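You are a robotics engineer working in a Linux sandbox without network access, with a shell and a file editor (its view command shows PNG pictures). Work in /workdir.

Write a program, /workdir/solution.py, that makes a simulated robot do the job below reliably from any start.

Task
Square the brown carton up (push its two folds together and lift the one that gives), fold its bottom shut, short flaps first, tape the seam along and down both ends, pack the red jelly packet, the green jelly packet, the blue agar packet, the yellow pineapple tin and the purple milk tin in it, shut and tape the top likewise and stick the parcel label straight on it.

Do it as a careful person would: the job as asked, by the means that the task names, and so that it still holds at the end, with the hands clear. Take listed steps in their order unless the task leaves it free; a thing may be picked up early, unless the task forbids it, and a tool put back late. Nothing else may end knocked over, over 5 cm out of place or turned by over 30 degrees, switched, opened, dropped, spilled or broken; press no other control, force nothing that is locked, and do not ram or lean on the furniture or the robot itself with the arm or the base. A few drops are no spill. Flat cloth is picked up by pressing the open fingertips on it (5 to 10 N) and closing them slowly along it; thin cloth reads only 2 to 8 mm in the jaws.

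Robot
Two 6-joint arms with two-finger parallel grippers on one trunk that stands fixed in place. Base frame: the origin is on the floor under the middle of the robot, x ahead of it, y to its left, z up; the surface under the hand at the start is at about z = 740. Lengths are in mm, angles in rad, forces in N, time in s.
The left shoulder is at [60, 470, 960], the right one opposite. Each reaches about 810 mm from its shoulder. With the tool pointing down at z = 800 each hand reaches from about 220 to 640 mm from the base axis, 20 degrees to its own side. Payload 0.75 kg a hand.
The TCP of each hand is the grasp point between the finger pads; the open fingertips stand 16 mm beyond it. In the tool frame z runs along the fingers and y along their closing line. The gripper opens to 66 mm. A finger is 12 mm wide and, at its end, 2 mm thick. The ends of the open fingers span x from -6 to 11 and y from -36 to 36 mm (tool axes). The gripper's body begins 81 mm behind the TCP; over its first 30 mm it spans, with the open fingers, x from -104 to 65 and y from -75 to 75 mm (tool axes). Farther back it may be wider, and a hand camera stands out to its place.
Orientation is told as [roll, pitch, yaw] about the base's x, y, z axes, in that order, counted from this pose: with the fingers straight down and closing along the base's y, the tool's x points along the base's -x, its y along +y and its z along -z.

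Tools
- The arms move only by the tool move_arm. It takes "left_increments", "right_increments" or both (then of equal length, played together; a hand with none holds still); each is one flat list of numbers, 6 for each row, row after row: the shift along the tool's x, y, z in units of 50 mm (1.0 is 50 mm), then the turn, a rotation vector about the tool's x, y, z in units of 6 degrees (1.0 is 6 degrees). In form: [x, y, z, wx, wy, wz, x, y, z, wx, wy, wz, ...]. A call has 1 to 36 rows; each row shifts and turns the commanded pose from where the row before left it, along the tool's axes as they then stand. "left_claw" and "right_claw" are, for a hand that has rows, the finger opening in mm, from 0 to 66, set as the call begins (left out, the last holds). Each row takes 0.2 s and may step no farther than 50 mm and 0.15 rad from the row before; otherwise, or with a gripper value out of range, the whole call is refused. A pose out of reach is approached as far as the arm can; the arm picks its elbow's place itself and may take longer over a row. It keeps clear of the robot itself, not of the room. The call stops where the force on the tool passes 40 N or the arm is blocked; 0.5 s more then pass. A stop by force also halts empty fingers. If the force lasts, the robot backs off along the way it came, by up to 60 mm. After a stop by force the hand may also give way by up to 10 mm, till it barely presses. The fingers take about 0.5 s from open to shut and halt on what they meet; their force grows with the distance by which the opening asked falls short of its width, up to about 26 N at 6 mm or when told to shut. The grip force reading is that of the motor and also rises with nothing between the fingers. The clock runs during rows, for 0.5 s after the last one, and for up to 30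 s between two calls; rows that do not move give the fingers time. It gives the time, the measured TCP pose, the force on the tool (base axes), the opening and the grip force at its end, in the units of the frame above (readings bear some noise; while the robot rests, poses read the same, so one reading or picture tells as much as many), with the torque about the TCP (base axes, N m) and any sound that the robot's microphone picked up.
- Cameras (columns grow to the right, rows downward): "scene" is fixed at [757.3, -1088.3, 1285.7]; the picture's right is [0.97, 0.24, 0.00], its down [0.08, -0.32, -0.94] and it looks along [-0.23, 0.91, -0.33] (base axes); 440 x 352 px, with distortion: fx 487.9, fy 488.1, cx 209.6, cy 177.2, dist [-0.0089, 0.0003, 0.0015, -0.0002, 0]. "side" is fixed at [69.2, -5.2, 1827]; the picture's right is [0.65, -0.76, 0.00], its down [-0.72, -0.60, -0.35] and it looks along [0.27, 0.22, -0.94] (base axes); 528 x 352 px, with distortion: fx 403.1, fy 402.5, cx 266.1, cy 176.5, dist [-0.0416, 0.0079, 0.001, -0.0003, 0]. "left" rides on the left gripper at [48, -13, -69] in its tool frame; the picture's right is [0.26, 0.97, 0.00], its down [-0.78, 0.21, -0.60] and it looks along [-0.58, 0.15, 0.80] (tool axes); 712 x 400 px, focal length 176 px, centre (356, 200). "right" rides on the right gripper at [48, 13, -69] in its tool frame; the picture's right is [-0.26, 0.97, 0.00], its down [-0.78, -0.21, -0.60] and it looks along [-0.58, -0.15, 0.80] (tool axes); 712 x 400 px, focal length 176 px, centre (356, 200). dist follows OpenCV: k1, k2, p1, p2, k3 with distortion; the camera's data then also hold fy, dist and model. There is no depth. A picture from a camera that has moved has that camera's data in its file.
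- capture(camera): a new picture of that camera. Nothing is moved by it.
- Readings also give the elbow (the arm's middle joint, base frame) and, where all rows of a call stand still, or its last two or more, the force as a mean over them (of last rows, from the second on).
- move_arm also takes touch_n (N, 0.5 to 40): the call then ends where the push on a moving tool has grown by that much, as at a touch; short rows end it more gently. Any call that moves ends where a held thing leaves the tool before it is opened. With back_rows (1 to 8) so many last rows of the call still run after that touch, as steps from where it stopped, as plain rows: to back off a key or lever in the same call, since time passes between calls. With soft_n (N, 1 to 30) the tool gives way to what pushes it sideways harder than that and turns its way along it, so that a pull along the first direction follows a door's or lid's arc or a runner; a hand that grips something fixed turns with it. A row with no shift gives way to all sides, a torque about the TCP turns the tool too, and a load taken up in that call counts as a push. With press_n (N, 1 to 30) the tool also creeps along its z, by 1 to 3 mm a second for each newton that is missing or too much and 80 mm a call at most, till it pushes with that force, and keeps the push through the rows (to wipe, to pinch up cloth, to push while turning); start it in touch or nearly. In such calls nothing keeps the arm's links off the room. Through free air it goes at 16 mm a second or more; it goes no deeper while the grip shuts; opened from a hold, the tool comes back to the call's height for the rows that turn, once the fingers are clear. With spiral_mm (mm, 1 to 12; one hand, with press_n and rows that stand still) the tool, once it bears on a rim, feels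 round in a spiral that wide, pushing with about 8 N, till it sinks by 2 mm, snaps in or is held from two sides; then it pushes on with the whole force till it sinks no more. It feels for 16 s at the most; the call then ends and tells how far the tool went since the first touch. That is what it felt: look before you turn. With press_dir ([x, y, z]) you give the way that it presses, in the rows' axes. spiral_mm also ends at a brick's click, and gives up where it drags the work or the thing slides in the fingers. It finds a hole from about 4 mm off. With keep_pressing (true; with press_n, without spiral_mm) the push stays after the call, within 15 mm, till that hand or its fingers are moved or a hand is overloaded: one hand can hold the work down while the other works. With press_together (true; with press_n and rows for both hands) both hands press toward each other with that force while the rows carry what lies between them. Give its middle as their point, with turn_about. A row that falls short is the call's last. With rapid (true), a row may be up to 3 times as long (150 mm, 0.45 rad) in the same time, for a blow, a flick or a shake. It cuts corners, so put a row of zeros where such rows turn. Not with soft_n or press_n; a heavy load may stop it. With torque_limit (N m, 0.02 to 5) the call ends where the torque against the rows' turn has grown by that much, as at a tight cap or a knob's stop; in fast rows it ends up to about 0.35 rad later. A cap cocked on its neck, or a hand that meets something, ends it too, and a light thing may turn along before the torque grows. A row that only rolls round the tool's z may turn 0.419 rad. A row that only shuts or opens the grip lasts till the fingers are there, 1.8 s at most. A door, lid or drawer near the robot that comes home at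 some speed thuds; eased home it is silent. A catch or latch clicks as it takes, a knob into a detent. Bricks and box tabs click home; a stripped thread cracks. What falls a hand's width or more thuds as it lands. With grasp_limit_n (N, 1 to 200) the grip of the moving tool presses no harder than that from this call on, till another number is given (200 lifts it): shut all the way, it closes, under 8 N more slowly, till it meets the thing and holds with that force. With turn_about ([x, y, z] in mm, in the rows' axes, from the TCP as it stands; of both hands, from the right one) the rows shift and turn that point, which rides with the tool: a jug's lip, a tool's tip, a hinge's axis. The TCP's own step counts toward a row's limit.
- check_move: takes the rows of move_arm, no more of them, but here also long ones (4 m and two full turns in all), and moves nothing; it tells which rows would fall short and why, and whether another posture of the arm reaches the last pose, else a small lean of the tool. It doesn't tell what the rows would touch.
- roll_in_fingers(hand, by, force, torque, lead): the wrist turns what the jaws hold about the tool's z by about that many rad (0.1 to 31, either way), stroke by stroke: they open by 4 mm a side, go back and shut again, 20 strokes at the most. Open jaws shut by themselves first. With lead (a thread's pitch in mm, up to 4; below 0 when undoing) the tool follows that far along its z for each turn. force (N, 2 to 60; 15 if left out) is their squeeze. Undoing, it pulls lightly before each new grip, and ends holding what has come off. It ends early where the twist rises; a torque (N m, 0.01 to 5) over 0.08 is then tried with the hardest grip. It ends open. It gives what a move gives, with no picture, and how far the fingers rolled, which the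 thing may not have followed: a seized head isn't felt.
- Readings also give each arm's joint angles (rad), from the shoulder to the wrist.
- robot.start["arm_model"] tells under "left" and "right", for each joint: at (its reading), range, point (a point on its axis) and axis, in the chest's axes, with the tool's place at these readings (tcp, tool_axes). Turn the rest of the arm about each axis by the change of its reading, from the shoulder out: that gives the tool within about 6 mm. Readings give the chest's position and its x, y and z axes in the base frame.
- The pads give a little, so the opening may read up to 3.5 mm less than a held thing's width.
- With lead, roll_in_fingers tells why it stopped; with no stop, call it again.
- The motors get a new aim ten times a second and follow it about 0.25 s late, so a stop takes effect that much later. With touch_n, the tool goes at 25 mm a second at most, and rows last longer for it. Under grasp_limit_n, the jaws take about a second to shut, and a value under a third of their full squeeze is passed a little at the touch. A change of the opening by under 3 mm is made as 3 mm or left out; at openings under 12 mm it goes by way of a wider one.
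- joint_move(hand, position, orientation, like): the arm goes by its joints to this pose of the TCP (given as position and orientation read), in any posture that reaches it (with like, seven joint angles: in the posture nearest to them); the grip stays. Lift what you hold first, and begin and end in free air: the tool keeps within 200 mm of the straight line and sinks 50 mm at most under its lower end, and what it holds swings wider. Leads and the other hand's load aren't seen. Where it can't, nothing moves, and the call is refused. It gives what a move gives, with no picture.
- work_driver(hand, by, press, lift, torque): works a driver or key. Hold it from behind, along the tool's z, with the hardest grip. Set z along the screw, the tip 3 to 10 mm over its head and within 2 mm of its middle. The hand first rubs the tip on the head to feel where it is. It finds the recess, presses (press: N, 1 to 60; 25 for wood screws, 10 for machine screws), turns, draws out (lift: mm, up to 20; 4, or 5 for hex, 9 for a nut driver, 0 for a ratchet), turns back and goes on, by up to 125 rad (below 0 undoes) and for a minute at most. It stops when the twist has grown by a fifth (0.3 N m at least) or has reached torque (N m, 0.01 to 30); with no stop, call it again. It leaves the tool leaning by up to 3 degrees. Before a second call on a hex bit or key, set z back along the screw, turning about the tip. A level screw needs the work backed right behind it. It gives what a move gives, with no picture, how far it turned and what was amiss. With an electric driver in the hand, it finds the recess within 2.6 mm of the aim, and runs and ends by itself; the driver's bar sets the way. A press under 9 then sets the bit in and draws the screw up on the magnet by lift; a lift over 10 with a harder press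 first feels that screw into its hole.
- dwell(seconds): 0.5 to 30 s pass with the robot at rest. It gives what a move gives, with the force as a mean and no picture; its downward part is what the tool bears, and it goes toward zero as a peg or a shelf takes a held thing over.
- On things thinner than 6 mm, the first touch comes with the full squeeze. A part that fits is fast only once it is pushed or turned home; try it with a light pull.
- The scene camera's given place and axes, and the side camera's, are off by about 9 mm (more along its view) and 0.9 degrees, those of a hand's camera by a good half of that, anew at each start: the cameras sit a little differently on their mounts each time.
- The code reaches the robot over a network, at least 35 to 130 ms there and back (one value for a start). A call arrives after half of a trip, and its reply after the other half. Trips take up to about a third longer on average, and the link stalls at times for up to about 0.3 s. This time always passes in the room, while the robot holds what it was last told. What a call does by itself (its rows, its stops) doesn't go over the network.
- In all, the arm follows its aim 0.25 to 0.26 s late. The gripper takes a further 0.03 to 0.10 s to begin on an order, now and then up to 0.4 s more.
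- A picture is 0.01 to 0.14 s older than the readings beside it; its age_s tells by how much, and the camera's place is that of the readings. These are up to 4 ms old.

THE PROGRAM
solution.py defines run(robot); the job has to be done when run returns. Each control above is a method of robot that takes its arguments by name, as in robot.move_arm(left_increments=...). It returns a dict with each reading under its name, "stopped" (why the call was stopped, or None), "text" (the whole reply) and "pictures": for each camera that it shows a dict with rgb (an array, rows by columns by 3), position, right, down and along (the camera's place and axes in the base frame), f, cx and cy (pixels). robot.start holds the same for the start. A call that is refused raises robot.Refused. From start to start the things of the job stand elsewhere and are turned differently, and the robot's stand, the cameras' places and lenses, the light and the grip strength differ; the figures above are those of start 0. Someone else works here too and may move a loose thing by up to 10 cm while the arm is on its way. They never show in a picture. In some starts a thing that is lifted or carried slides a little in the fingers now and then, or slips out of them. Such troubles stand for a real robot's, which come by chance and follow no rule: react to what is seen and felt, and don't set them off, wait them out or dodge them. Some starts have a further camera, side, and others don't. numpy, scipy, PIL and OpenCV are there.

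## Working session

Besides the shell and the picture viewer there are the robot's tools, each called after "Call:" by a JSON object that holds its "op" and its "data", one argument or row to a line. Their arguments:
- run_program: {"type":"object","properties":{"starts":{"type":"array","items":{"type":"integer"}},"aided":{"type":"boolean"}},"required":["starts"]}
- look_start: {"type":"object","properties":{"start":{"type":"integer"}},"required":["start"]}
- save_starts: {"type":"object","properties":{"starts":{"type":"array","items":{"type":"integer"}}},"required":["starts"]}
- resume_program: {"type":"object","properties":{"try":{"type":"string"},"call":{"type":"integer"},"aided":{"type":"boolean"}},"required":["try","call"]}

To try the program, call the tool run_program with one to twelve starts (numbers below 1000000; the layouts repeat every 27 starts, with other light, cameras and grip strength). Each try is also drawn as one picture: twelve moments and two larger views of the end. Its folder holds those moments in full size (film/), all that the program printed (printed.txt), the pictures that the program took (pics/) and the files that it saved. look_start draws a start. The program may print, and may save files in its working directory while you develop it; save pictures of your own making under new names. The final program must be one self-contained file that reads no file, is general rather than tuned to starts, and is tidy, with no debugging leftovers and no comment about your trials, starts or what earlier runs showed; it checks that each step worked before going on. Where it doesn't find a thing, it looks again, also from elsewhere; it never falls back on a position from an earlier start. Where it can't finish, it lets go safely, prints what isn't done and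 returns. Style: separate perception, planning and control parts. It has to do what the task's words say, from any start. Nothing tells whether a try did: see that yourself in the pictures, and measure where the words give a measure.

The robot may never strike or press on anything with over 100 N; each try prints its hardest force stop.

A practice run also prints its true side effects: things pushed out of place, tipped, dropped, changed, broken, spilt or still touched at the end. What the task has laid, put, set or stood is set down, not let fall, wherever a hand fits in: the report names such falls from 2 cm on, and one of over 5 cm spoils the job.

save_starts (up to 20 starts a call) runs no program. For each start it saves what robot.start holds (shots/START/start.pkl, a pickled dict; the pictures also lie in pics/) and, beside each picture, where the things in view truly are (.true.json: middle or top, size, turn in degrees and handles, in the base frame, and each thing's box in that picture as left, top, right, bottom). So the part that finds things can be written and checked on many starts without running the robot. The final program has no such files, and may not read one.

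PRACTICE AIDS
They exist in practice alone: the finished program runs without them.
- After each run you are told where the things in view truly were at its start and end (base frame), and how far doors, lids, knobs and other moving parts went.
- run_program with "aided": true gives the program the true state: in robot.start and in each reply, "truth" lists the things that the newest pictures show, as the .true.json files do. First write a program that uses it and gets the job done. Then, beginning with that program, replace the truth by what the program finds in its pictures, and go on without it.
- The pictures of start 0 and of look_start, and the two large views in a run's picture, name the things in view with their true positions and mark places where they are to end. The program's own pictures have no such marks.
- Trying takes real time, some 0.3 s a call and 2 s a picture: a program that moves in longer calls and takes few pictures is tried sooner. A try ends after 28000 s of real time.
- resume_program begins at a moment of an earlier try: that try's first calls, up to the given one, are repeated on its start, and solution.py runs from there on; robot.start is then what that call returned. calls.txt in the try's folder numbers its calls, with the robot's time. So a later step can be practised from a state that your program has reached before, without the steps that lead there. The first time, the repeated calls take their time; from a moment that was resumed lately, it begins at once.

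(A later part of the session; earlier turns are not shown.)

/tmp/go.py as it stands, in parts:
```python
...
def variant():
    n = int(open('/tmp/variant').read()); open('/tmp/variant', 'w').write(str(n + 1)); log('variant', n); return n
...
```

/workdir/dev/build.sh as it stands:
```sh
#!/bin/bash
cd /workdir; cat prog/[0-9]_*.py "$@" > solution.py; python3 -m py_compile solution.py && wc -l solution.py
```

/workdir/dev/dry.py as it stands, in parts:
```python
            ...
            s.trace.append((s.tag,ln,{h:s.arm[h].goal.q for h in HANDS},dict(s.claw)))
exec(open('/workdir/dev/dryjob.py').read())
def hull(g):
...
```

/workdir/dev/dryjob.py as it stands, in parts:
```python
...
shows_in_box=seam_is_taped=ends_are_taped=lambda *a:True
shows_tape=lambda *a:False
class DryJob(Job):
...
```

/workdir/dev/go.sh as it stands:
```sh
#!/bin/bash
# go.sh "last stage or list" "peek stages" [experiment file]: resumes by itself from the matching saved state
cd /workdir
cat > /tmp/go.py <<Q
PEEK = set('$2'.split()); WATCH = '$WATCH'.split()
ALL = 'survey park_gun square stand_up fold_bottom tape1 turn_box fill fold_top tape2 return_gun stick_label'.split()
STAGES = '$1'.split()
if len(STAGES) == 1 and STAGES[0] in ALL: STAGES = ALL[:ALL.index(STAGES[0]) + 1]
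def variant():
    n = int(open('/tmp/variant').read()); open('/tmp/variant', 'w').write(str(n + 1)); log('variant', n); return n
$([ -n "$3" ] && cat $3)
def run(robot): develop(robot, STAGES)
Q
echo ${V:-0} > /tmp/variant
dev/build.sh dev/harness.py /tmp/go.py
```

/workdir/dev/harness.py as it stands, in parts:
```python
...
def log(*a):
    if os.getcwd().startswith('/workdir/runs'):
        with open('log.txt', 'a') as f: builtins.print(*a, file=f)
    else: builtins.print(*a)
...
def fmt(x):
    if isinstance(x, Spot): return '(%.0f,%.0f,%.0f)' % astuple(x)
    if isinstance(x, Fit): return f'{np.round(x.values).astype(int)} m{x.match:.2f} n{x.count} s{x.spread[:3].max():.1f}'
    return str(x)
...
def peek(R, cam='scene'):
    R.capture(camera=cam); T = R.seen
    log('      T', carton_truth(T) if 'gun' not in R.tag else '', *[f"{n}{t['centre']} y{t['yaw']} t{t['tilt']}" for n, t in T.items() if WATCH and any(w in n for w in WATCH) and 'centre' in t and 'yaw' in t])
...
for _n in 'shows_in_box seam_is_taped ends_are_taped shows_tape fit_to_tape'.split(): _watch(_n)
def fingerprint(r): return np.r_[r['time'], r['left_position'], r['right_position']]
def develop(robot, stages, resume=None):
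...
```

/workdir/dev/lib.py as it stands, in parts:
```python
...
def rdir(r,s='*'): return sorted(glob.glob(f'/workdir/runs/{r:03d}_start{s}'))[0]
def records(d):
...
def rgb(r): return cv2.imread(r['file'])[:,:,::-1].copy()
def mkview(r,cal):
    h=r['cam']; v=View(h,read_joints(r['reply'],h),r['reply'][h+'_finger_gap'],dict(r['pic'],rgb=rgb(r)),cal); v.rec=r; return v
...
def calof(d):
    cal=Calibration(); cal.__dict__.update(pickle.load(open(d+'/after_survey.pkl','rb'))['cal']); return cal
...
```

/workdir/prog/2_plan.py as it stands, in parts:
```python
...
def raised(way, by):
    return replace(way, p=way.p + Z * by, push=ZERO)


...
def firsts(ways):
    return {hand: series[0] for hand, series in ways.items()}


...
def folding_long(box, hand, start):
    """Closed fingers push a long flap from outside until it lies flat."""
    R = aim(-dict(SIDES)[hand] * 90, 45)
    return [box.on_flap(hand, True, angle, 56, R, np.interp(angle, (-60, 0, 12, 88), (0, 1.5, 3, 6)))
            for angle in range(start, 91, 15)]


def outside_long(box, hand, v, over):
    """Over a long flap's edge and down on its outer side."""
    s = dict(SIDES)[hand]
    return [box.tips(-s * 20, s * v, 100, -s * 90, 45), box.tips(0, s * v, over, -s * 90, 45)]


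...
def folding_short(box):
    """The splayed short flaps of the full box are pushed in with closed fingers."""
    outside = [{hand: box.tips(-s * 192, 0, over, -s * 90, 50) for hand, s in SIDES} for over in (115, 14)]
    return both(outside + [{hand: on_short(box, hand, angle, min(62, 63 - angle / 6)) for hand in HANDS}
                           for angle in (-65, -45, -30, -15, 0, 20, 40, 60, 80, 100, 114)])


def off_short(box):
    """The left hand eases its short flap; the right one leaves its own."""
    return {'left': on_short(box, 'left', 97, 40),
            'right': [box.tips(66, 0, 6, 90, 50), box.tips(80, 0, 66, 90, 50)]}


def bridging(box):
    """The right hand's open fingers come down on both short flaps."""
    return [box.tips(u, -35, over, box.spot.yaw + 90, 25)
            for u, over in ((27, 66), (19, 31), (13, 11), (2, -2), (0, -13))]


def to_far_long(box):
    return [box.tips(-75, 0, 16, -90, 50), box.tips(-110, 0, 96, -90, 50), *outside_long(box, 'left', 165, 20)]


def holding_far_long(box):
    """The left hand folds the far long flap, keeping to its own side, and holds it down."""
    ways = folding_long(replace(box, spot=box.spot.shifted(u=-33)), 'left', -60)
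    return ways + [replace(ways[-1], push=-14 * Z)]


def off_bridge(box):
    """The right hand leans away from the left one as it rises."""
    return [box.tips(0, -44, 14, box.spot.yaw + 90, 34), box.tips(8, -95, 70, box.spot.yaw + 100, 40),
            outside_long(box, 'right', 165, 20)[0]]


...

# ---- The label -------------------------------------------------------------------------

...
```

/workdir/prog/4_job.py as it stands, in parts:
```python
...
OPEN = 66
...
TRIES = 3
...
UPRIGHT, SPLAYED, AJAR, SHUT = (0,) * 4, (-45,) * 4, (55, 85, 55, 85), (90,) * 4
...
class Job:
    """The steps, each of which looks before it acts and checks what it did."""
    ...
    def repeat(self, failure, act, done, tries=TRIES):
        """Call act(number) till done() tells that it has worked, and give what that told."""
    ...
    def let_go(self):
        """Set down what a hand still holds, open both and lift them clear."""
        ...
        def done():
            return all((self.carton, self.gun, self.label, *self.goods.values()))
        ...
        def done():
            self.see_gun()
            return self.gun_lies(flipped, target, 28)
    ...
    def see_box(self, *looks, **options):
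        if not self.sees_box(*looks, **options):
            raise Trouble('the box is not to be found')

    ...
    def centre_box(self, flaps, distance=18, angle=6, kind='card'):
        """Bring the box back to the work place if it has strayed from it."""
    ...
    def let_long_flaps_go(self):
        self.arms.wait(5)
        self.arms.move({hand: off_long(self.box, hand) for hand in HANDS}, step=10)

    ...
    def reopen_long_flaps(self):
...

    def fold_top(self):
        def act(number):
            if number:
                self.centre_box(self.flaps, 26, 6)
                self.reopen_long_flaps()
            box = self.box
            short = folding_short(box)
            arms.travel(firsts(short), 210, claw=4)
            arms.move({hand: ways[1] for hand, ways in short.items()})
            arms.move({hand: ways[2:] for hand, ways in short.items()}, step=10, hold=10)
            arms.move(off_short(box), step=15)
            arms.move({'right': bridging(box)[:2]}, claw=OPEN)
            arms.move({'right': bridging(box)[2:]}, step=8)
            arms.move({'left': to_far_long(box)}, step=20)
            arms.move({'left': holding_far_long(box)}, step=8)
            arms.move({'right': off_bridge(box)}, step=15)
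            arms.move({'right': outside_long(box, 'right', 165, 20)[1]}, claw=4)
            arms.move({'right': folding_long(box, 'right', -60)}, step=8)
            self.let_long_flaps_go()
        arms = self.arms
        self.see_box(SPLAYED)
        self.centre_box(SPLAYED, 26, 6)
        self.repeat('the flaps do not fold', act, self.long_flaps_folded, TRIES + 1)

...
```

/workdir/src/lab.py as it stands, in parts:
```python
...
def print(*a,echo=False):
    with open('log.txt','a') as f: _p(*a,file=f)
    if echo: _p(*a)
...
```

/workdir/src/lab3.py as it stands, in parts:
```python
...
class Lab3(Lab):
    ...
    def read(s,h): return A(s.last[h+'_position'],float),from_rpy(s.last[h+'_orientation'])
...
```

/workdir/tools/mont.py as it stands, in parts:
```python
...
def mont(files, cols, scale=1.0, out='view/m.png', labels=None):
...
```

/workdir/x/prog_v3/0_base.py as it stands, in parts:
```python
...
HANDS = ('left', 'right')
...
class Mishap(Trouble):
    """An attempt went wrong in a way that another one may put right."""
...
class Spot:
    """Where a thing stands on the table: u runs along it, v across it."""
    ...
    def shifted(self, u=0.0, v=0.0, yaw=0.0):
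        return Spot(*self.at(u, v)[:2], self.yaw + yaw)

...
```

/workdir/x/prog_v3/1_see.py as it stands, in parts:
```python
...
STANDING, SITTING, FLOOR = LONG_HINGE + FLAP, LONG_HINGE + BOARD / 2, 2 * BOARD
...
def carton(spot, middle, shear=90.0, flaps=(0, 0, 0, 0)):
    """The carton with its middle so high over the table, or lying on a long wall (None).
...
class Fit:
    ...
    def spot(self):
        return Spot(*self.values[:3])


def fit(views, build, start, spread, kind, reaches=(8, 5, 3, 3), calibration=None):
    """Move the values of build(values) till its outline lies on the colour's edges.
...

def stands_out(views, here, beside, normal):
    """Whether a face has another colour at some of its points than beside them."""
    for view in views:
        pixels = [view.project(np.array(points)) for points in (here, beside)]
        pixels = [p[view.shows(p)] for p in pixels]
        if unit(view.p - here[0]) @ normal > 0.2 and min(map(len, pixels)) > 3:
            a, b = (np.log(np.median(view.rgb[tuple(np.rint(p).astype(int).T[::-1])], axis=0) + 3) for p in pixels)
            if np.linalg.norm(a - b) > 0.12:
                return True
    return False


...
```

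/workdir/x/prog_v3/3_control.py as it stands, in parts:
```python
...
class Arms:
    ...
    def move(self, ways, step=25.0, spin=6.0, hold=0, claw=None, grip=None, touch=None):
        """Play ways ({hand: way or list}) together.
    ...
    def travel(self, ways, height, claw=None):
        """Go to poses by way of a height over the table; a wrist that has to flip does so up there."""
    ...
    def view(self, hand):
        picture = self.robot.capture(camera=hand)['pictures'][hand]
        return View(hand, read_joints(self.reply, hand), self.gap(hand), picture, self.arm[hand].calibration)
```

Call:
{"op": "resume_program", "data": {
  "try": "130_start1015",
  "call": 283,
  "aided": true
}}

```text
start 1015: the program ran to its end; ended at 686 s after 31 calls; force stops 0; side effects: pc carton right top is still touched; pc carton front top is still touched; picture: runs/131_start1015/film.png
truly, at the start (base frame, mm): brown carton middle [457.0, 63.0, 742.0], turned -92.0 degrees; red jelly packet middle [325.0, 286.0, 755.0], turned -85.0 degrees; brown carton inside top [418.0, 64.0, 818.0], turned -92.0 degrees; green jelly packet middle [406.0, 284.0, 755.0], turned -99.0 degrees; blue agar packet middle [422.0, 434.0, 752.0], turned -120.0 degrees; yellow pineapple tin middle [304.0, 443.0, 758.0], turned -90.0 degrees; purple milk tin middle [347.0, -398.0, 757.0], turned -109.0 degrees; parcel label middle [538.0, 374.0, 815.0], turned -75.0 degrees; brown carton back bottom flap middle [369.0, -85.0, 751.0], turned to 0.0 degrees (shut 90.0, open 0.0); brown carton right bottom flap middle [372.0, -115.0, 744.0], turned to -0.0 degrees (shut 90.0, open 0.0); brown carton front bottom flap middle [373.0, 65.0, 742.0], turned to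 0.0 degrees (shut 90.0, open 0.0); brown carton back wall middle [452.0, -87.0, 751.0], turned to 178.0 degrees (shut 90.0, open 0.0); brown carton left bottom flap middle [378.0, 95.0, 748.0], turned to 0.0 degrees (shut 90.0, open 0.0); brown carton left wall middle [458.0, 93.0, 748.0], turned to 2.0 degrees (shut 90.0, open 0.0); brown carton back top flap middle [536.0, -90.0, 751.0], turned to 0.0 degrees (shut 90.0, open 0.0); label feeder middle [563.0, 381.0, 777.0], turned -75.0 degrees
truly, at the end (base frame, mm): brown carton middle [411.0, 30.0, 787.0], turned -42.0 degrees; red jelly packet middle [431.0, -42.0, 762.0], turned -43.0 degrees; brown carton inside top [360.0, -27.0, 748.0], turned -42.0 degrees; green jelly packet middle [383.0, -97.0, 762.0], turned -45.0 degrees; blue agar packet middle [292.0, -10.0, 759.0], turned -42.0 degrees; yellow pineapple tin middle [337.0, 44.0, 765.0], turned -54.0 degrees; purple milk tin middle [367.0, -10.0, 763.0], turned -107.0 degrees; parcel label middle [538.0, 374.0, 815.0], turned -75.0 degrees; brown carton front top flap middle [418.0, 37.0, 870.0], turned to -15.7 degrees (shut 90.0, open 0.0); brown carton right top flap middle [415.0, -79.0, 845.0], turned to 65.7 degrees (shut 90.0, open 0.0); brown carton left top flap middle [309.0, 20.0, 846.0], turned to 63.4 degrees (shut 90.0, open 0.0); brown carton back top flap middle [297.0, -107.0, 862.0], turned to -39.8 degrees (shut 90.0, open 0.0); brown carton back wall middle [314.0, -89.0, 787.0], turned to 92.6 degrees (shut 90.0, open 0.0); brown carton right wall middle [442.0, -101.0, 787.0], turned to 87.4 degrees (shut 90.0, open 0.0); brown carton front bottom flap middle [386.0, 1.0, 742.0], turned to 90.2 degrees (shut 90.0, open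 0.0); brown carton back bottom flap middle [339.0, -61.0, 742.0], turned to 90.0 degrees (shut 90.0, open 0.0)
truly, parts that move: brown carton back bottom flap turns from 90 (shut) to 0 (open) degrees: 0 at the start, 0 to 90.2 on the way, 90 at the end; brown carton right bottom flap turns from 90 (shut) to 0 (open) degrees: -0 at the start, -0 to 90 on the way, 89.9 at the end; brown carton front bottom flap turns from 90 (shut) to 0 (open) degrees: 0 at the start, 0 to 90.2 on the way, 90.2 at the end; brown carton back wall turns from 90 (shut) to 0 (open) degrees: 178 at the start, 92.6 to 178 on the way, 92.6 at the end; brown carton left bottom flap turns from 90 (shut) to 0 (open) degrees: 0 at the start, 0 to 90 on the way, 89.9 at the end; brown carton left wall turns from 90 (shut) to 0 (open) degrees: 2 at the start, 2 to 87.4 on the way, 87.4 at the end; brown carton back top flap turns from 90 (shut) to 0 (open) degrees: 0 at the start, -39.9 to 0 on the way, -39.8 at the end; brown carton right top flap turns from 90 (shut) to 0 (open) degrees: -38.6 at the start, -38.6 to 113.1 on the way, 65.7 at the end
fold_top 314;
```

```bash
cd /workdir && cat runs/13[01]_start1015/log.txt | cut -c1-170; cat tools/mont.py
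```

```text
RESUMED 121_start1015/after_fill.pkl 0.5
variant 0
#284 fold_top l [362 146 1005] e[-2 0 -2] F[-2 2 1] g66/0 | r [363 -86 1009] e[-1 2 2] F[7 5 1] g66/0  
   fit card [403  28 -50  92 -39 -38 -36 -36] m0.93 n285 s0.4
#287 fold_top l [389 112 886] e[1 0 1] F[2 -2 3] g3/0 | r [412 -55 887] e[1 1 2] F[0 2 2] g4/0  
#288 fold_top l [387 82 886] e[0 -2 1] F[0 0 -5] g3/0 | r [417 -83 887] e[0 0 2] F[1 0 -5] g4/0  
#289 fold_top l [366 116 1007] e[-1 -1 0] F[6 -6 1] g66/0 | r [366 -115 1007] e[-1 1 0] F[6 6 1] g66/0  
   fit card [396   7 -52  92 -38 -38 -36 -35] m0.92 n270 s0.4
BOX (396,7,-52)
#292 fold_top l [277 169 960] e[0 -1 0] F[6 -4 -1] g4/0 | r [515 -157 962] e[0 -1 2] F[-9 -4 0] g3/0  
#293 fold_top l [277 170 859] e[0 0 0] F[0 0 3] g4/0 | r [515 -157 859] e[0 -1 0] F[1 -1 3] g3/0  
#294 fold_top l [356 67 830] e[0 -3 4] F[2 -3 7] g4/0 | r [435 -53 832] e[0 2 5] F[0 1 8] g3/0  
      T [448.0, 60.0, 787.0] y-51 t90 sh 87 b:90,90,?,90 t:?,112,?,115
#298 short l [355 70 844] e[0 -1 4] F[4 -4 -2] g4/0 | r [445 -67 913] e[0 1 3] F[0 1 -5] g3/0  
      T [448.0, 60.0, 787.0] y-51 t90 sh 87 b:90,?,?,90 t:-36,91,?,96
#302 off r [374 -32 882] e[-1 1 2] F[1 1 3] g66/0  
      T [448.0, 60.0, 787.0] y-51 t90 sh ? b:90,?,?,90 t:-36,62,-40,96
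#306 over r [368 -16 844] e[5 2 8] F[1 2 6] g66/0  
      T [448.0, 60.0, 787.0] y-51 t90 sh ? b:?,?,90,90 t:-36,94,-44,96
#310 bridge l [513 138 946] e[0 2 0] F[-10 3 -1] g4/0  
      T [448.0, 60.0, 787.0] y-51 t90 sh 87 b:?,90,90,? t:-36,94,-45,94
#314 before l [526 121 867] e[1 0 1] F[-9 4 2] g4/0  
#315 before l [419 81 894] e[1 3 -1] F[11 -2 -3] g4/0  
      T [446.0, 61.0, 788.0] y-51 t90 sh 87 b:?,90,90,? t:25,95,-45,95
DONE fold_top 318 [446.0, 61.0, 788.0] y-51 t90 sh 87 b:90,90,90,90 t:25,95,-45,95
RESUMED 121_start1015/after_fill.pkl 0.5
variant 1
#284 fold_top l [361 146 1005] e[-3 0 -2] F[-3 3 1] g66/0 | r [364 -87 1009] e[0 1 2] F[7 5 1] g66/0  
   fit card [402  28 -50  92 -38 -38 -36 -36] m0.92 n298 s0.4
#287 fold_top l [388 111 888] e[0 -1 2] F[1 -2 4] g3/0 | r [411 -55 886] e[-1 1 1] F[0 1 3] g4/0  
#288 fold_top l [387 83 885] e[0 0 0] F[0 0 -6] g3/0 | r [417 -83 888] e[0 1 2] F[1 1 -5] g4/0  
#289 fold_top l [366 116 1008] e[-1 -1 1] F[7 -6 2] g66/0 | r [366 -115 1009] e[-1 2 2] F[6 7 2] g66/0  
   fit card [396   7 -52  92 -38 -38 -36 -35] m0.91 n269 s0.4
BOX (396,7,-52)
#292 fold_top l [277 170 960] e[0 0 1] F[6 -3 -1] g4/0 | r [514 -156 962] e[0 0 2] F[-9 -3 -2] g3/0  
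#293 fold_top l [277 171 859] e[0 1 0] F[2 0 2] g4/0 | r [515 -158 859] e[1 -1 0] F[1 0 3] g3/0  
#294 fold_top l [357 67 830] e[1 -2 4] F[4 -4 5] g4/0 | r [435 -53 831] e[0 3 5] F[0 1 8] g3/0  
      T [448.0, 60.0, 787.0] y-51 t90 sh 87 b:?,90,90,90 t:?,113,?,115
#298 short l [354 71 844] e[-1 -1 4] F[5 -6 -1] g4/0 | r [445 -67 913] e[0 1 2] F[0 0 -5] g3/0  
      T [448.0, 60.0, 787.0] y-51 t90 sh 87 b:90,?,?,90 t:-36,90,?,97
#302 off r [374 -32 882] e[-1 2 2] F[1 0 3] g66/0  
      T [448.0, 60.0, 787.0] y-51 t90 sh ? b:90,?,?,90 t:-36,62,-40,96
#306 over l [513 136 946] e[0 1 1] F[-10 4 -1] g4/0  
      T [448.0, 60.0, 787.0] y-51 t90 sh 87 b:?,90,90,? t:-36,62,-40,63
#310 before l [526 120 866] e[1 0 0] F[-10 5 1] g4/0  
#311 before l [413 75 895] e[-5 -3 0] F[8 -4 -2] g4/0  
      T [411.0, 30.0, 787.0] y-42 t90 sh 87 b:90,?,90,? t:-16,66,-40,63
DONE fold_top 314 [411.0, 30.0, 787.0] y-42 t90 sh 87 b:90,90,90,90 t:-16,66,-40,63
import sys, numpy as np, cv2
def mont(files, cols, scale=1.0, out='view/m.png', labels=None):
    ims=[cv2.imread(f) if isinstance(f,str) else f for f in files]
    ims=[cv2.resize(i,None,fx=scale,fy=scale,interpolation=cv2.INTER_CUBIC if scale>1 else cv2.INTER_AREA) for i in ims]
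    h=max(i.shape[0] for i in ims); w=max(i.shape[1] for i in ims)
    rows=(len(ims)+cols-1)//cols
    M=np.zeros((rows*h,cols*w,3),np.uint8)
    for k,i in enumerate(ims):
        r,c=divmod(k,cols); M[r*h:r*h+i.shape[0],c*w:c*w+i.shape[1]]=i
        lab=labels[k] if labels else (files[k].split('/')[-1] if isinstance(files[k],str) else str(k))
        cv2.putText(M,lab,(c*w+3,r*h+12),cv2.FONT_HERSHEY_SIMPLEX,0.42,(0,255,255),1)
    cv2.imwrite(out,M)
if __name__=='__main__':
    mont(sys.argv[4:],int(sys.argv[2]),float(sys.argv[3]),sys.argv[1])
```

```bash
cd /workdir && cat > /tmp/v.py <<'E'
exec(open('/workdir/dev/lib.py').read())
cal=calof('/workdir/runs/121_start1015'); ims=[]; labs=[]
for run in (130,131):
    recs=[r for r in records(rdir(run)) if r['cam'] in HANDS]
    for tag in ('before','mid'):
        vs=[mkview(r,cal) for r in recs if r['tag']==tag]
        for v in vs: ims.append(v.rgb[:,:,::-1].astype(np.uint8)[:300]); labs.append(f'{run} {tag} {v.rec["cam"]}')
        for look in ((-38,95,-38,95),(-38,62,-38,62),(-38,62,-38,95),(-38,95,-38,62)) if tag=='before' else ((-38,95,25,95),(-38,62,-15,62)):
            for sel in (vs[:1],vs):
                f=fit(sel,lambda v:carton(Spot(*v[:3]),SITTING,v[3],v[4:]),(396,7,-52,90,*look),(20,20,10,8,12,12,12,12),'card',(24,16,10,6,4,3))
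                print(run,tag,look,len(sel),np.round(f.values).astype(int),'%.2f'%f.match,f.count)
mont(ims,2,1,'view/m.png',labs)
E
python3 /tmp/v.py
```

```text
130 before (-38, 95, -38, 95) 1 [397   5 -53  93 -43  95 -38  95] 0.86 67
130 before (-38, 95, -38, 95) 2 [398   9 -54  95 -42 105 -36  93] 0.78 104
130 before (-38, 62, -38, 62) 1 [396   5 -53  92 -43  62 -38  62] 0.85 67
130 before (-38, 62, -38, 62) 2 [398   8 -54  95 -42  61 -37  62] 0.77 104
130 before (-38, 62, -38, 95) 1 [397   5 -53  93 -43  62 -38  95] 0.86 67
130 before (-38, 62, -38, 95) 2 [398   8 -54  95 -42  61 -37  94] 0.77 105
130 before (-38, 95, -38, 62) 1 [396   5 -53  92 -43  95 -38  62] 0.85 67
130 before (-38, 95, -38, 62) 2 [399   9 -54  95 -41 105 -36  62] 0.79 106
130 mid (-38, 95, 25, 95) 1 [394   6 -52  93 -53  95  25  95] 0.75 36
130 mid (-38, 95, 25, 95) 2 [394   7 -52  94 -52  96  26  98] 0.75 79
130 mid (-38, 62, -15, 62) 1 [394   6 -52  93 -53  62 -15  62] 0.75 36
130 mid (-38, 62, -15, 62) 2 [397   3 -52  90 -49  62 -14  62] 0.72 78
131 before (-38, 95, -38, 95) 1 [396   4 -53  92 -38  95 -38  95] 0.89 68
131 before (-38, 95, -38, 95) 2 [395   7 -51  92 -39  99 -35  99] 0.90 150
131 before (-38, 62, -38, 62) 1 [396   4 -53  92 -38  62 -38  62] 0.88 68
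131 before (-38, 62, -38, 62) 2 [396   7 -52  93 -39  71 -35  66] 0.84 127
131 before (-38, 62, -38, 95) 1 [396   4 -53  92 -38  62 -38  95] 0.89 68
131 before (-38, 62, -38, 95) 2 [395   7 -51  92 -39  72 -35  99] 0.87 141
131 before (-38, 95, -38, 62) 1 [396   4 -53  92 -38  95 -38  62] 0.88 68
131 before (-38, 95, -38, 62) 2 [396   7 -52  93 -39 100 -35  66] 0.84 135
131 mid (-38, 95, 25, 95) 1 [363 -30 -42  90 -38  95  25  95] 0.66 25
131 mid (-38, 95, 25, 95) 2 [383 -13 -49  99 -37 102  13  88] 0.63 84
131 mid (-38, 62, -15, 62) 1 [396   7 -52  90 -38  62 -15  62] 0.00 0
131 mid (-38, 62, -15, 62) 2 [375 -22 -50 100 -38  60 -19  61] 0.80 84
```

View /workdir/view/m.png

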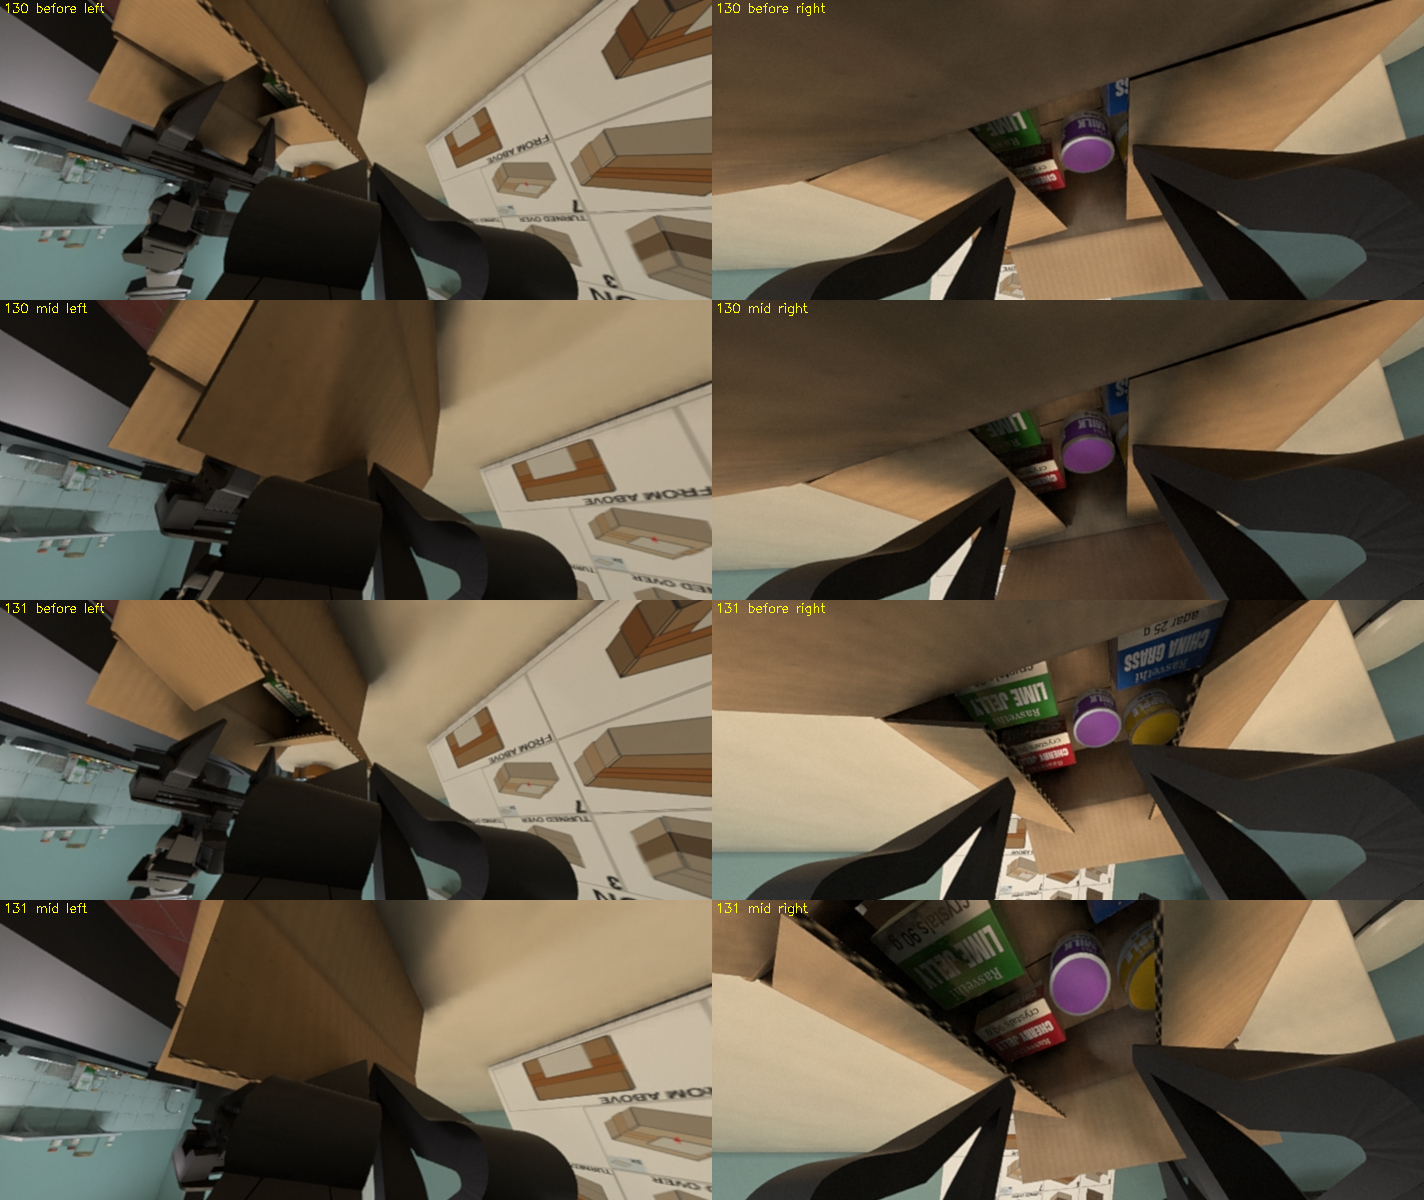

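```bash
cd /workdir && cat > x/bridge.py <<'E'
def _fold_top(self):
    arms=self.arms
    self.see_box(SPLAYED); self.centre_box(SPLAYED, 26, 6)
    for du,deep in ((6,-13),(-6,-13),(6,-22),(-6,-22),(10,-13),(-10,-13),(10,-22),(-10,-22),(0,-22),(0,-30),(-10,-30),(10,-30)):
      try:
        box=self.box; short=folding_short(box); log('CASE',du,deep,fmt(box.spot))
        arms.travel(firsts(short), 210, claw=4)
        arms.move({hand: ways[1] for hand, ways in short.items()})
        arms.move({hand: ways[2:] for hand, ways in short.items()}, step=10, hold=10)
        arms.move(off_short(box), step=15)
        b=replace(box,spot=box.spot.shifted(u=du)); br=bridging(b); br[-1]=raised(br[-1],deep+13)
        arms.move({'right': br[:2]}, claw=OPEN)
        arms.move({'right': br[2:]}, step=8)
        arms.move({'left': to_far_long(box)[:3]}, step=20, hold=1); arms.view('right'); peek(arms.robot)
        arms.move({'right': off_bridge(box)}, step=15)
      except Mishap: self.let_go()
      self.see_box((-40,62,-40,62))
Job.fold_top=_fold_top
E
V=0 dev/go.sh "fill fold_top" "" x/bridge.py
```

```text
2649 solution.py
```

Call:
{"op": "resume_program", "data": {
  "try": "131_start1015",
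  "call": 283,
  "aided": true
}}

```text
start 1015: the program ran to its end; ended at 1101 s after 164 calls; force stops 0; side effects: none; picture: runs/132_start1015/film.png
truly, at the start (base frame, mm): brown carton middle [457.0, 63.0, 742.0], turned -92.0 degrees; red jelly packet middle [325.0, 286.0, 755.0], turned -85.0 degrees; brown carton inside top [418.0, 64.0, 818.0], turned -92.0 degrees; green jelly packet middle [406.0, 284.0, 755.0], turned -99.0 degrees; blue agar packet middle [422.0, 434.0, 752.0], turned -120.0 degrees; yellow pineapple tin middle [304.0, 443.0, 758.0], turned -90.0 degrees; purple milk tin middle [347.0, -398.0, 757.0], turned -109.0 degrees; parcel label middle [538.0, 374.0, 815.0], turned -75.0 degrees; brown carton back bottom flap middle [369.0, -85.0, 751.0], turned to 0.0 degrees (shut 90.0, open 0.0); brown carton right bottom flap middle [372.0, -115.0, 744.0], turned to -0.0 degrees (shut 90.0, open 0.0); brown carton front bottom flap middle [373.0, 65.0, 742.0], turned to 0.0 degrees (shut 90.0, open 0.0); brown carton back wall middle [452.0, -87.0, 751.0], turned to 178.0 degrees (shut 90.0, open 0.0); brown carton left bottom flap middle [378.0, 95.0, 748.0], turned to 0.0 degrees (shut 90.0, open 0.0); brown carton left wall middle [458.0, 93.0, 748.0], turned to 2.0 degrees (shut 90.0, open 0.0); brown carton back top flap middle [536.0, -90.0, 751.0], turned to 0.0 degrees (shut 90.0, open 0.0); label feeder middle [563.0, 381.0, 777.0], turned -75.0 degrees
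truly, at the end (base frame, mm): brown carton middle [409.0, 34.0, 787.0], turned -54.0 degrees; red jelly packet middle [414.0, -40.0, 762.0], turned -55.0 degrees; brown carton inside top [347.0, -12.0, 748.0], turned -54.0 degrees; green jelly packet middle [356.0, -85.0, 762.0], turned -57.0 degrees; blue agar packet middle [284.0, 19.0, 759.0], turned -53.0 degrees; yellow pineapple tin middle [339.0, 63.0, 765.0], turned -66.0 degrees; purple milk tin middle [358.0, 4.0, 762.0], turned -119.0 degrees; parcel label middle [538.0, 374.0, 815.0], turned -75.0 degrees; brown carton back top flap middle [270.0, -78.0, 862.0], turned to -39.9 degrees (shut 90.0, open 0.0); brown carton left top flap middle [308.0, 43.0, 843.0], turned to 69.5 degrees (shut 90.0, open 0.0); brown carton front top flap middle [427.0, 47.0, 864.0], turned to -36.0 degrees (shut 90.0, open 0.0); brown carton right top flap middle [391.0, -73.0, 843.0], turned to 68.8 degrees (shut 90.0, open 0.0); brown carton left wall middle [286.0, 71.0, 787.0], turned to 87.4 degrees (shut 90.0, open 0.0); brown carton back wall middle [289.0, -63.0, 787.0], turned to 92.6 degrees (shut 90.0, open 0.0); brown carton right wall middle [413.0, -101.0, 787.0], turned to 87.4 degrees (shut 90.0, open 0.0); brown carton left bottom flap middle [310.0, 41.0, 745.0], turned to 89.7 degrees (shut 90.0, open 0.0)
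truly, parts that move: brown carton back bottom flap turns from 90 (shut) to 0 (open) degrees: 0 at the start, 0 to 90.2 on the way, 90 at the end; brown carton right bottom flap turns from 90 (shut) to 0 (open) degrees: -0 at the start, -0 to 90 on the way, 89.7 at the end; brown carton front bottom flap turns from 90 (shut) to 0 (open) degrees: 0 at the start, 0 to 90.2 on the way, 90 at the end; brown carton back wall turns from 90 (shut) to 0 (open) degrees: 178 at the start, 92.6 to 178 on the way, 92.6 at the end; brown carton left bottom flap turns from 90 (shut) to 0 (open) degrees: 0 at the start, 0 to 90 on the way, 89.7 at the end; brown carton left wall turns from 90 (shut) to 0 (open) degrees: 2 at the start, 2 to 87.4 on the way, 87.4 at the end; brown carton back top flap turns from 90 (shut) to 0 (open) degrees: 0 at the start, -56.7 to 0 on the way, -39.9 at the end; brown carton right top flap turns from 90 (shut) to 0 (open) degrees: -38.6 at the start, -38.6 to 115.3 on the way, 68.8 at the end
fold_top 447;
```

```bash
cd /workdir && grep -E "CASE|  T |STOP|fit" runs/132_start1015/log.txt | cut -c1-170
```

```text
   fit card [402  28 -50  92 -38 -38 -36 -36] m0.92 n297 s0.4
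   fit card [396   7 -52  92 -38 -38 -36 -35] m0.92 n265 s0.4
CASE 6 -13 (396,7,-52)
      T [447.0, 60.0, 787.0] y-51 t90 sh 87 b:?,90,90,? t:-36,96,-46,91
   fit card [392   6 -52  93 -39  61 -35  66] m0.94 n288 s0.5
CASE -6 -13 (392,6,-52)
      T [443.0, 58.0, 787.0] y-51 t90 sh ? b:?,?,90,90 t:-36,84,-46,96
   fit card [390   3 -52  93 -39  63 -35  67] m0.94 n290 s0.5
CASE 6 -22 (390,3,-52)
      T [441.0, 55.0, 787.0] y-51 t90 sh 87 b:?,90,90,? t:-36,104,-51,97
   fit card [386   2 -52  93 -38  63 -35  66] m0.90 n283 s0.5
CASE -6 -22 (386,2,-52)
      T [437.0, 54.0, 787.0] y-51 t90 sh ? b:?,?,90,90 t:-36,93,-52,105
   fit card [384  -1 -52  93 -39  62 -35  66] m0.95 n296 s0.5
CASE 10 -13 (384,-1,-52)
      T [435.0, 52.0, 787.0] y-51 t90 sh 87 b:?,90,90,? t:-36,98,-46,89
   fit card [380  -1 -52  92 -39  62 -35  66] m0.91 n278 s0.5
CASE -10 -13 (380,-1,-52)
      T [432.0, 50.0, 787.0] y-51 t90 sh ? b:?,?,90,90 t:-36,71,-47,99
   fit card [379  -2 -52  93 -39  63 -35  66] m0.94 n295 s0.5
CASE 10 -22 (379,-2,-52)
      T [431.0, 50.0, 787.0] y-51 t90 sh 87 b:?,90,90,? t:-36,105,-52,96
   fit card [371  -4 -54  93 -39  62 -35  66] m0.93 n272 s0.5
CASE -10 -22 (371,-4,-54)
      T [423.0, 46.0, 788.0] y-53 t90 sh ? b:?,?,90,90 t:-36,76,-50,105
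   fit card [369  -7 -53  93 -39  61 -35  66] m0.94 n287 s0.5
CASE 0 -22 (369,-7,-53)
      T [422.0, 43.0, 787.0] y-52 t90 sh ? b:?,90,90,90 t:-36,101,-51,104
   fit card [368  -9 -54  93 -39  59 -35  65] m0.94 n289 s0.5
CASE 0 -30 (368,-9,-54)
      T [421.0, 41.0, 787.0] y-53 t90 sh ? b:90,90,90,90 t:?,103,-55,109
   fit card [365 -13 -54  93 -39  61 -34  65] m0.94 n278 s0.5
CASE -10 -30 (365,-13,-54)
      T [418.0, 37.0, 788.0] y-53 t90 sh ? b:90,?,90,90 t:?,84,-57,115
   fit card [364 -15 -54  93 -39  63 -34  65] m0.96 n290 s0.5
CASE 10 -30 (364,-15,-54)
      T [417.0, 35.0, 787.0] y-53 t90 sh 87 b:90,90,90,? t:?,112,-57,101
   fit card [355 -16 -55  92 -39  60 -35  65] m0.94 n275 s0.5
```

```bash
cd /workdir && cat > /tmp/v.py <<'E'
exec(open('/workdir/dev/lib.py').read())
def ch(a,b,m=12): return cv2.matchTemplate(b[50-m:170+m,240-m:450+m],a[50:170,240:450],cv2.TM_CCOEFF_NORMED).max()
for run in (130,131):
    R={r['tag']:rgb(r) for r in records(rdir(run)) if r['cam']=='right'}
    print(run,ch(R['before'],R['mid']))
rs=[r for r in records(rdir(132)) if r['cam']=='right' and r['reply']['right_position'][2]<870]
print(len(rs)); ims=[rgb(r) for r in rs]
print(np.array([[ch(a,b) for b in ims] for a in ims]))
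mont([i[:280,150:560,::-1] for i in ims],4,0.8)
E
python3 /tmp/v.py; grep -n "class View" -A22 prog/1_see.py
```

```text
130 0.9268934
131 0.2598394
12
[[1.   0.28 0.87 0.37 0.92 0.3  0.83 0.32 0.65 0.28 0.18 0.41]
 [0.31 1.   0.25 0.87 0.23 0.85 0.21 0.83 0.68 0.51 0.37 0.16]
 [0.85 0.22 1.   0.33 0.86 0.25 0.94 0.29 0.7  0.41 0.16 0.43]
 [0.36 0.84 0.35 1.   0.29 0.72 0.32 0.78 0.79 0.53 0.48 0.21]
 [0.93 0.19 0.88 0.25 1.   0.27 0.87 0.31 0.61 0.25 0.16 0.39]
 [0.18 0.83 0.21 0.74 0.18 1.   0.21 0.9  0.5  0.42 0.54 0.22]
 [0.8  0.19 0.93 0.29 0.83 0.24 1.   0.27 0.58 0.39 0.19 0.47]
 [0.22 0.78 0.26 0.77 0.22 0.89 0.25 1.   0.47 0.39 0.59 0.24]
 [0.61 0.63 0.7  0.78 0.57 0.46 0.6  0.45 1.   0.58 0.29 0.29]
 [0.19 0.35 0.33 0.51 0.15 0.3  0.41 0.33 0.54 1.   0.74 0.77]
 [0.17 0.28 0.19 0.43 0.16 0.43 0.32 0.5  0.24 0.8  1.   0.84]
 [0.26 0.13 0.31 0.28 0.23 0.22 0.4  0.25 0.3  0.83 0.84 1.  ]]
28:class View:
29-    """One picture of a hand camera, with the joint readings that go with it."""
30-
31-    def __init__(self, hand, q, gap, picture, calibration):
32-        self.hand, self.q, self.calibration = hand, q, calibration
33-        self.rgb = np.asarray(picture['rgb'], np.uint8)
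34-        self.f, self.centre = picture['f'], vec(picture['cx'], picture['cy']) - 0.5
35-        read = forward(hand, q)
36-        axes = np.column_stack([picture['right'], picture['down'], picture['along']])
37-        self.mount_p = read.R.T @ (vec(*picture['position']) - read.p)
38-        self.mount_R = read.R.T @ Rotation.from_matrix(axes).as_matrix()
39-        self.free = np.ones(self.rgb.shape[:2], np.uint8)
40-        for outline in FINGERS_OPEN if gap > 63 else FINGERS_ANY:
41-            cv2.fillPoly(self.free, [np.array(outline, np.int32)], 0)
42-        if hand == 'right':
43-            self.free = self.free[:, ::-1].copy()
44-        self.maps = {}
45-        self.place()
46-
47-    def place(self):
48-        values = self.calibration.values[self.hand]
49-        self.tool = forward(self.hand, self.q + values[:6])
50-        self.p = self.tool.p + self.tool.R @ (self.mount_p + values[6:9])
```

View /workdir/view/m.png

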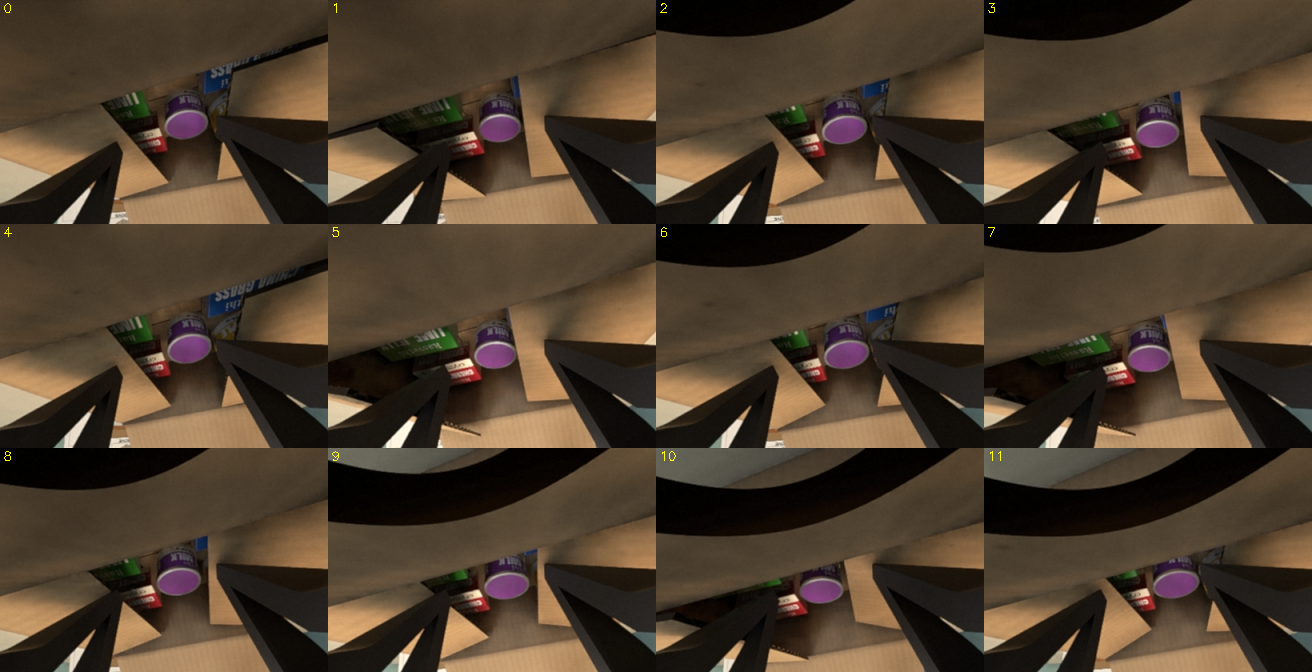

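```bash
cd /workdir && python3 - <<'E'
p='prog/1_see.py'; s=open(p).read()
s=s.replace('''def stands_out(views''','''def has_slid(before, after):
    """Whether what shows between the fingers of a resting hand has moved from one picture to the next."""
    patch, around = before.rgb[90:175, 270:440], after.rgb[72:193, 252:458]
    return cv2.matchTemplate(around, patch, cv2.TM_CCOEFF_NORMED).max() < 0.6


def stands_out(views''',1)
open(p,'w').write(s)
p='prog/2_plan.py'; s=open(p).read()
s=s.replace("((27, 66), (19, 31), (13, 11), (2, -2), (0, -13))","((30, 66), (22, 31), (16, 11), (6, -2), (4, -20))")
s=s.replace('''    ways = folding_long(replace(box, spot=box.spot.shifted(u=-33)), 'left', -60)
    return ways + [replace(ways[-1], push=-14 * Z)]''','''    ways = folding_long(replace(box, spot=box.spot.shifted(u=-33)), 'left', -60)
    return ways[:6], ways[6:] + [replace(ways[-1], push=-14 * Z)]''')
s=s.replace('''"""The left hand folds the far long flap, keeping to its own side, and holds it down."""''','''"""The left hand, keeping to its own side, brings the far long flap past upright; then down, and holds it."""''')
open(p,'w').write(s)
p='prog/4_job.py'; s=open(p).read()
old=s[s.index("    def fold_top(self):"):s.index("    # ---- The label ----")]
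new='''    def hold_short_flaps(self):
        """They spring back, so the right hand stays on them."""
        arms, box = self.arms, self.box
        short = folding_short(box)
        arms.travel(firsts(short), 210, claw=4)
        arms.move({hand: ways[1] for hand, ways in short.items()})
        arms.move({hand: ways[2:] for hand, ways in short.items()}, step=10, hold=10)
        arms.move(off_short(box), step=15)
        arms.move({'right': bridging(box)[:2]}, claw=OPEN)
        arms.move({'right': bridging(box)[2:]}, step=8)

    def hold_far_flap(self):
        """A long flap that meets a short one's edge pushes the box away."""
        arms = self.arms
        past_upright, down = holding_far_long(self.box)
        arms.move({'left': to_far_long(self.box)}, step=20)
        before = arms.view('right')
        arms.move({'left': past_upright}, step=8)
        if has_slid(before, arms.view('right')):
            raise Mishap('a long flap jams')
        arms.move({'left': down}, step=8)

    def fold_top(self):
        def act(number):
            if number:
                self.centre_box(self.flaps, 26, 6)
                self.reopen_long_flaps()
            self.hold_short_flaps()
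            self.hold_far_flap()
            arms.move({'right': off_bridge(self.box)}, step=15)
            arms.move({'right': outside_long(self.box, 'right', 165, 20)[1]}, claw=4)
            arms.move({'right': folding_long(self.box, 'right', -60)}, step=8)
            self.let_long_flaps_go()
        arms = self.arms
        self.see_box(SPLAYED)
        self.centre_box(SPLAYED, 26, 6)
        self.repeat('the flaps do not fold', act, self.long_flaps_folded, TRIES + 1)

'''
s=s.replace(old,new); open(p,'w').write(s)
p='dev/harness.py'; s=open(p).read()
s=s.replace("def fingerprint(r)","""def has_slid(before, after):
    v = cv2.matchTemplate(after.rgb[72:193, 252:458], before.rgb[90:175, 270:440], cv2.TM_CCOEFF_NORMED).max(); log('   SLID', round(v, 2)); return v < 0.6
def fingerprint(r)""",1); open(p,'w').write(s)
p='dev/dryjob.py'; s=open(p).read()
s=s.replace("shows_tape=lambda *a:False","shows_tape=has_slid=lambda *a:False"); open(p,'w').write(s)
E
cat > x/foldfail.py <<'E'
# attempts at the top are spoilt in various ways
_ft=Job.fold_top; _rep=Job.repeat; _br=bridging
def _fold_top(self):
    global bridging
    v=variant(); arms=self.arms
    def spoilt(act,v):
        global bridging
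        box=self.box
        if v==4:
            arms.travel({h:outside_long(box,h,165,20)[0] for h in HANDS},210,claw=4)
            arms.move({h:outside_long(box,h,165,20)[1] for h in HANDS})
            arms.move({h:folding_long(box,h,-60) for h in HANDS},step=8); self.let_long_flaps_go()
        if v==1:
            bridging=lambda b:_br(replace(b,spot=b.spot.shifted(u=-18)))
            try: act(0)
            finally: bridging=_br
        if v==2: self.hold_short_flaps(); self.hold_far_flap(); raise Mishap('test')
    def rep(s,failure,act,done,tries=3):
        if failure=='the flaps do not fold':
            def d():
                r=done(); peek(arms.robot); log('   CHECK folded',r,np.round(s.flaps)); return r
            return _rep(s,failure,lambda n: act(n) if n else spoilt(act,v),d,tries)
        return _rep(s,failure,act,done,tries)
    Job.repeat=rep; _ft(self)
Job.fold_top=_fold_top
E
V=1 dev/go.sh "fill fold_top" "" x/foldfail.py
cat > /tmp/v.py <<'E'
exec(open('/workdir/dev/lib.py').read())
def ch(a,b): return cv2.matchTemplate(b[72:193, 252:458],a[90:175, 270:440],cv2.TM_CCOEFF_NORMED).max()
for run in (130,131):
    R={r['tag']:rgb(r) for r in records(rdir(run)) if r['cam']=='right'}
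    print(run,ch(R['before'],R['mid']))
E
python3 /tmp/v.py
```

```text
2678 solution.py
130 0.9399425
131 0.29341766
```

Call:
{"op": "resume_program", "data": {
  "try": "132_start1015",
  "call": 283,
  "aided": true
}}

```text
start 1015: the program ran to its end; ended at 837 s after 69 calls; force stops 1, the hardest at 40 N; side effects: none; picture: runs/133_start1015/film.png
truly, at the start (base frame, mm): brown carton middle [457.0, 63.0, 742.0], turned -92.0 degrees; red jelly packet middle [325.0, 286.0, 755.0], turned -85.0 degrees; brown carton inside top [418.0, 64.0, 818.0], turned -92.0 degrees; green jelly packet middle [406.0, 284.0, 755.0], turned -99.0 degrees; blue agar packet middle [422.0, 434.0, 752.0], turned -120.0 degrees; yellow pineapple tin middle [304.0, 443.0, 758.0], turned -90.0 degrees; purple milk tin middle [347.0, -398.0, 757.0], turned -109.0 degrees; parcel label middle [538.0, 374.0, 815.0], turned -75.0 degrees; brown carton back bottom flap middle [369.0, -85.0, 751.0], turned to 0.0 degrees (shut 90.0, open 0.0); brown carton right bottom flap middle [372.0, -115.0, 744.0], turned to -0.0 degrees (shut 90.0, open 0.0); brown carton front bottom flap middle [373.0, 65.0, 742.0], turned to 0.0 degrees (shut 90.0, open 0.0); brown carton back wall middle [452.0, -87.0, 751.0], turned to 178.0 degrees (shut 90.0, open 0.0); brown carton left bottom flap middle [378.0, 95.0, 748.0], turned to 0.0 degrees (shut 90.0, open 0.0); brown carton left wall middle [458.0, 93.0, 748.0], turned to 2.0 degrees (shut 90.0, open 0.0); brown carton back top flap middle [536.0, -90.0, 751.0], turned to 0.0 degrees (shut 90.0, open 0.0); label feeder middle [563.0, 381.0, 777.0], turned -75.0 degrees
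truly, at the end (base frame, mm): brown carton middle [442.0, 51.0, 787.0], turned -43.0 degrees; red jelly packet middle [460.0, -21.0, 762.0], turned -44.0 degrees; brown carton inside top [389.0, -5.0, 748.0], turned -43.0 degrees; green jelly packet middle [412.0, -74.0, 762.0], turned -47.0 degrees; blue agar packet middle [323.0, 14.0, 759.0], turned -43.0 degrees; yellow pineapple tin middle [372.0, 68.0, 765.0], turned -57.0 degrees; purple milk tin middle [402.0, 13.0, 761.0], turned -105.0 degrees; parcel label middle [538.0, 374.0, 815.0], turned -75.0 degrees; brown carton back top flap middle [362.0, -44.0, 857.0], turned to 51.8 degrees (shut 90.0, open 0.0); brown carton front top flap middle [421.0, 28.0, 856.0], turned to 52.9 degrees (shut 90.0, open 0.0); brown carton left top flap middle [342.0, 40.0, 830.0], turned to 88.8 degrees (shut 90.0, open 0.0); brown carton right top flap middle [441.0, -56.0, 830.0], turned to 88.7 degrees (shut 90.0, open 0.0); brown carton back wall middle [341.0, -66.0, 787.0], turned to 92.5 degrees (shut 90.0, open 0.0); brown carton left wall middle [313.0, 65.0, 787.0], turned to 87.5 degrees (shut 90.0, open 0.0); brown carton right wall middle [470.0, -81.0, 787.0], turned to 87.5 degrees (shut 90.0, open 0.0); brown carton back bottom flap middle [368.0, -38.0, 742.0], turned to 90.0 degrees (shut 90.0, open 0.0)
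truly, parts that move: brown carton back bottom flap turns from 90 (shut) to 0 (open) degrees: 0 at the start, 0 to 90.2 on the way, 90 at the end; brown carton right bottom flap turns from 90 (shut) to 0 (open) degrees: -0 at the start, -0 to 90 on the way, 89.7 at the end; brown carton front bottom flap turns from 90 (shut) to 0 (open) degrees: 0 at the start, 0 to 90.2 on the way, 90 at the end; brown carton back wall turns from 90 (shut) to 0 (open) degrees: 178 at the start, 92.5 to 178 on the way, 92.5 at the end; brown carton left bottom flap turns from 90 (shut) to 0 (open) degrees: 0 at the start, 0 to 90 on the way, 89.7 at the end; brown carton left wall turns from 90 (shut) to 0 (open) degrees: 2 at the start, 2 to 87.5 on the way, 87.5 at the end; brown carton back top flap turns from 90 (shut) to 0 (open) degrees: 0 at the start, -69.8 to 90.3 on the way, 51.8 at the end; brown carton right top flap turns from 90 (shut) to 0 (open) degrees: -38.6 at the start, -38.6 to 113 on the way, 88.7 at the end
fold_top 352;
```

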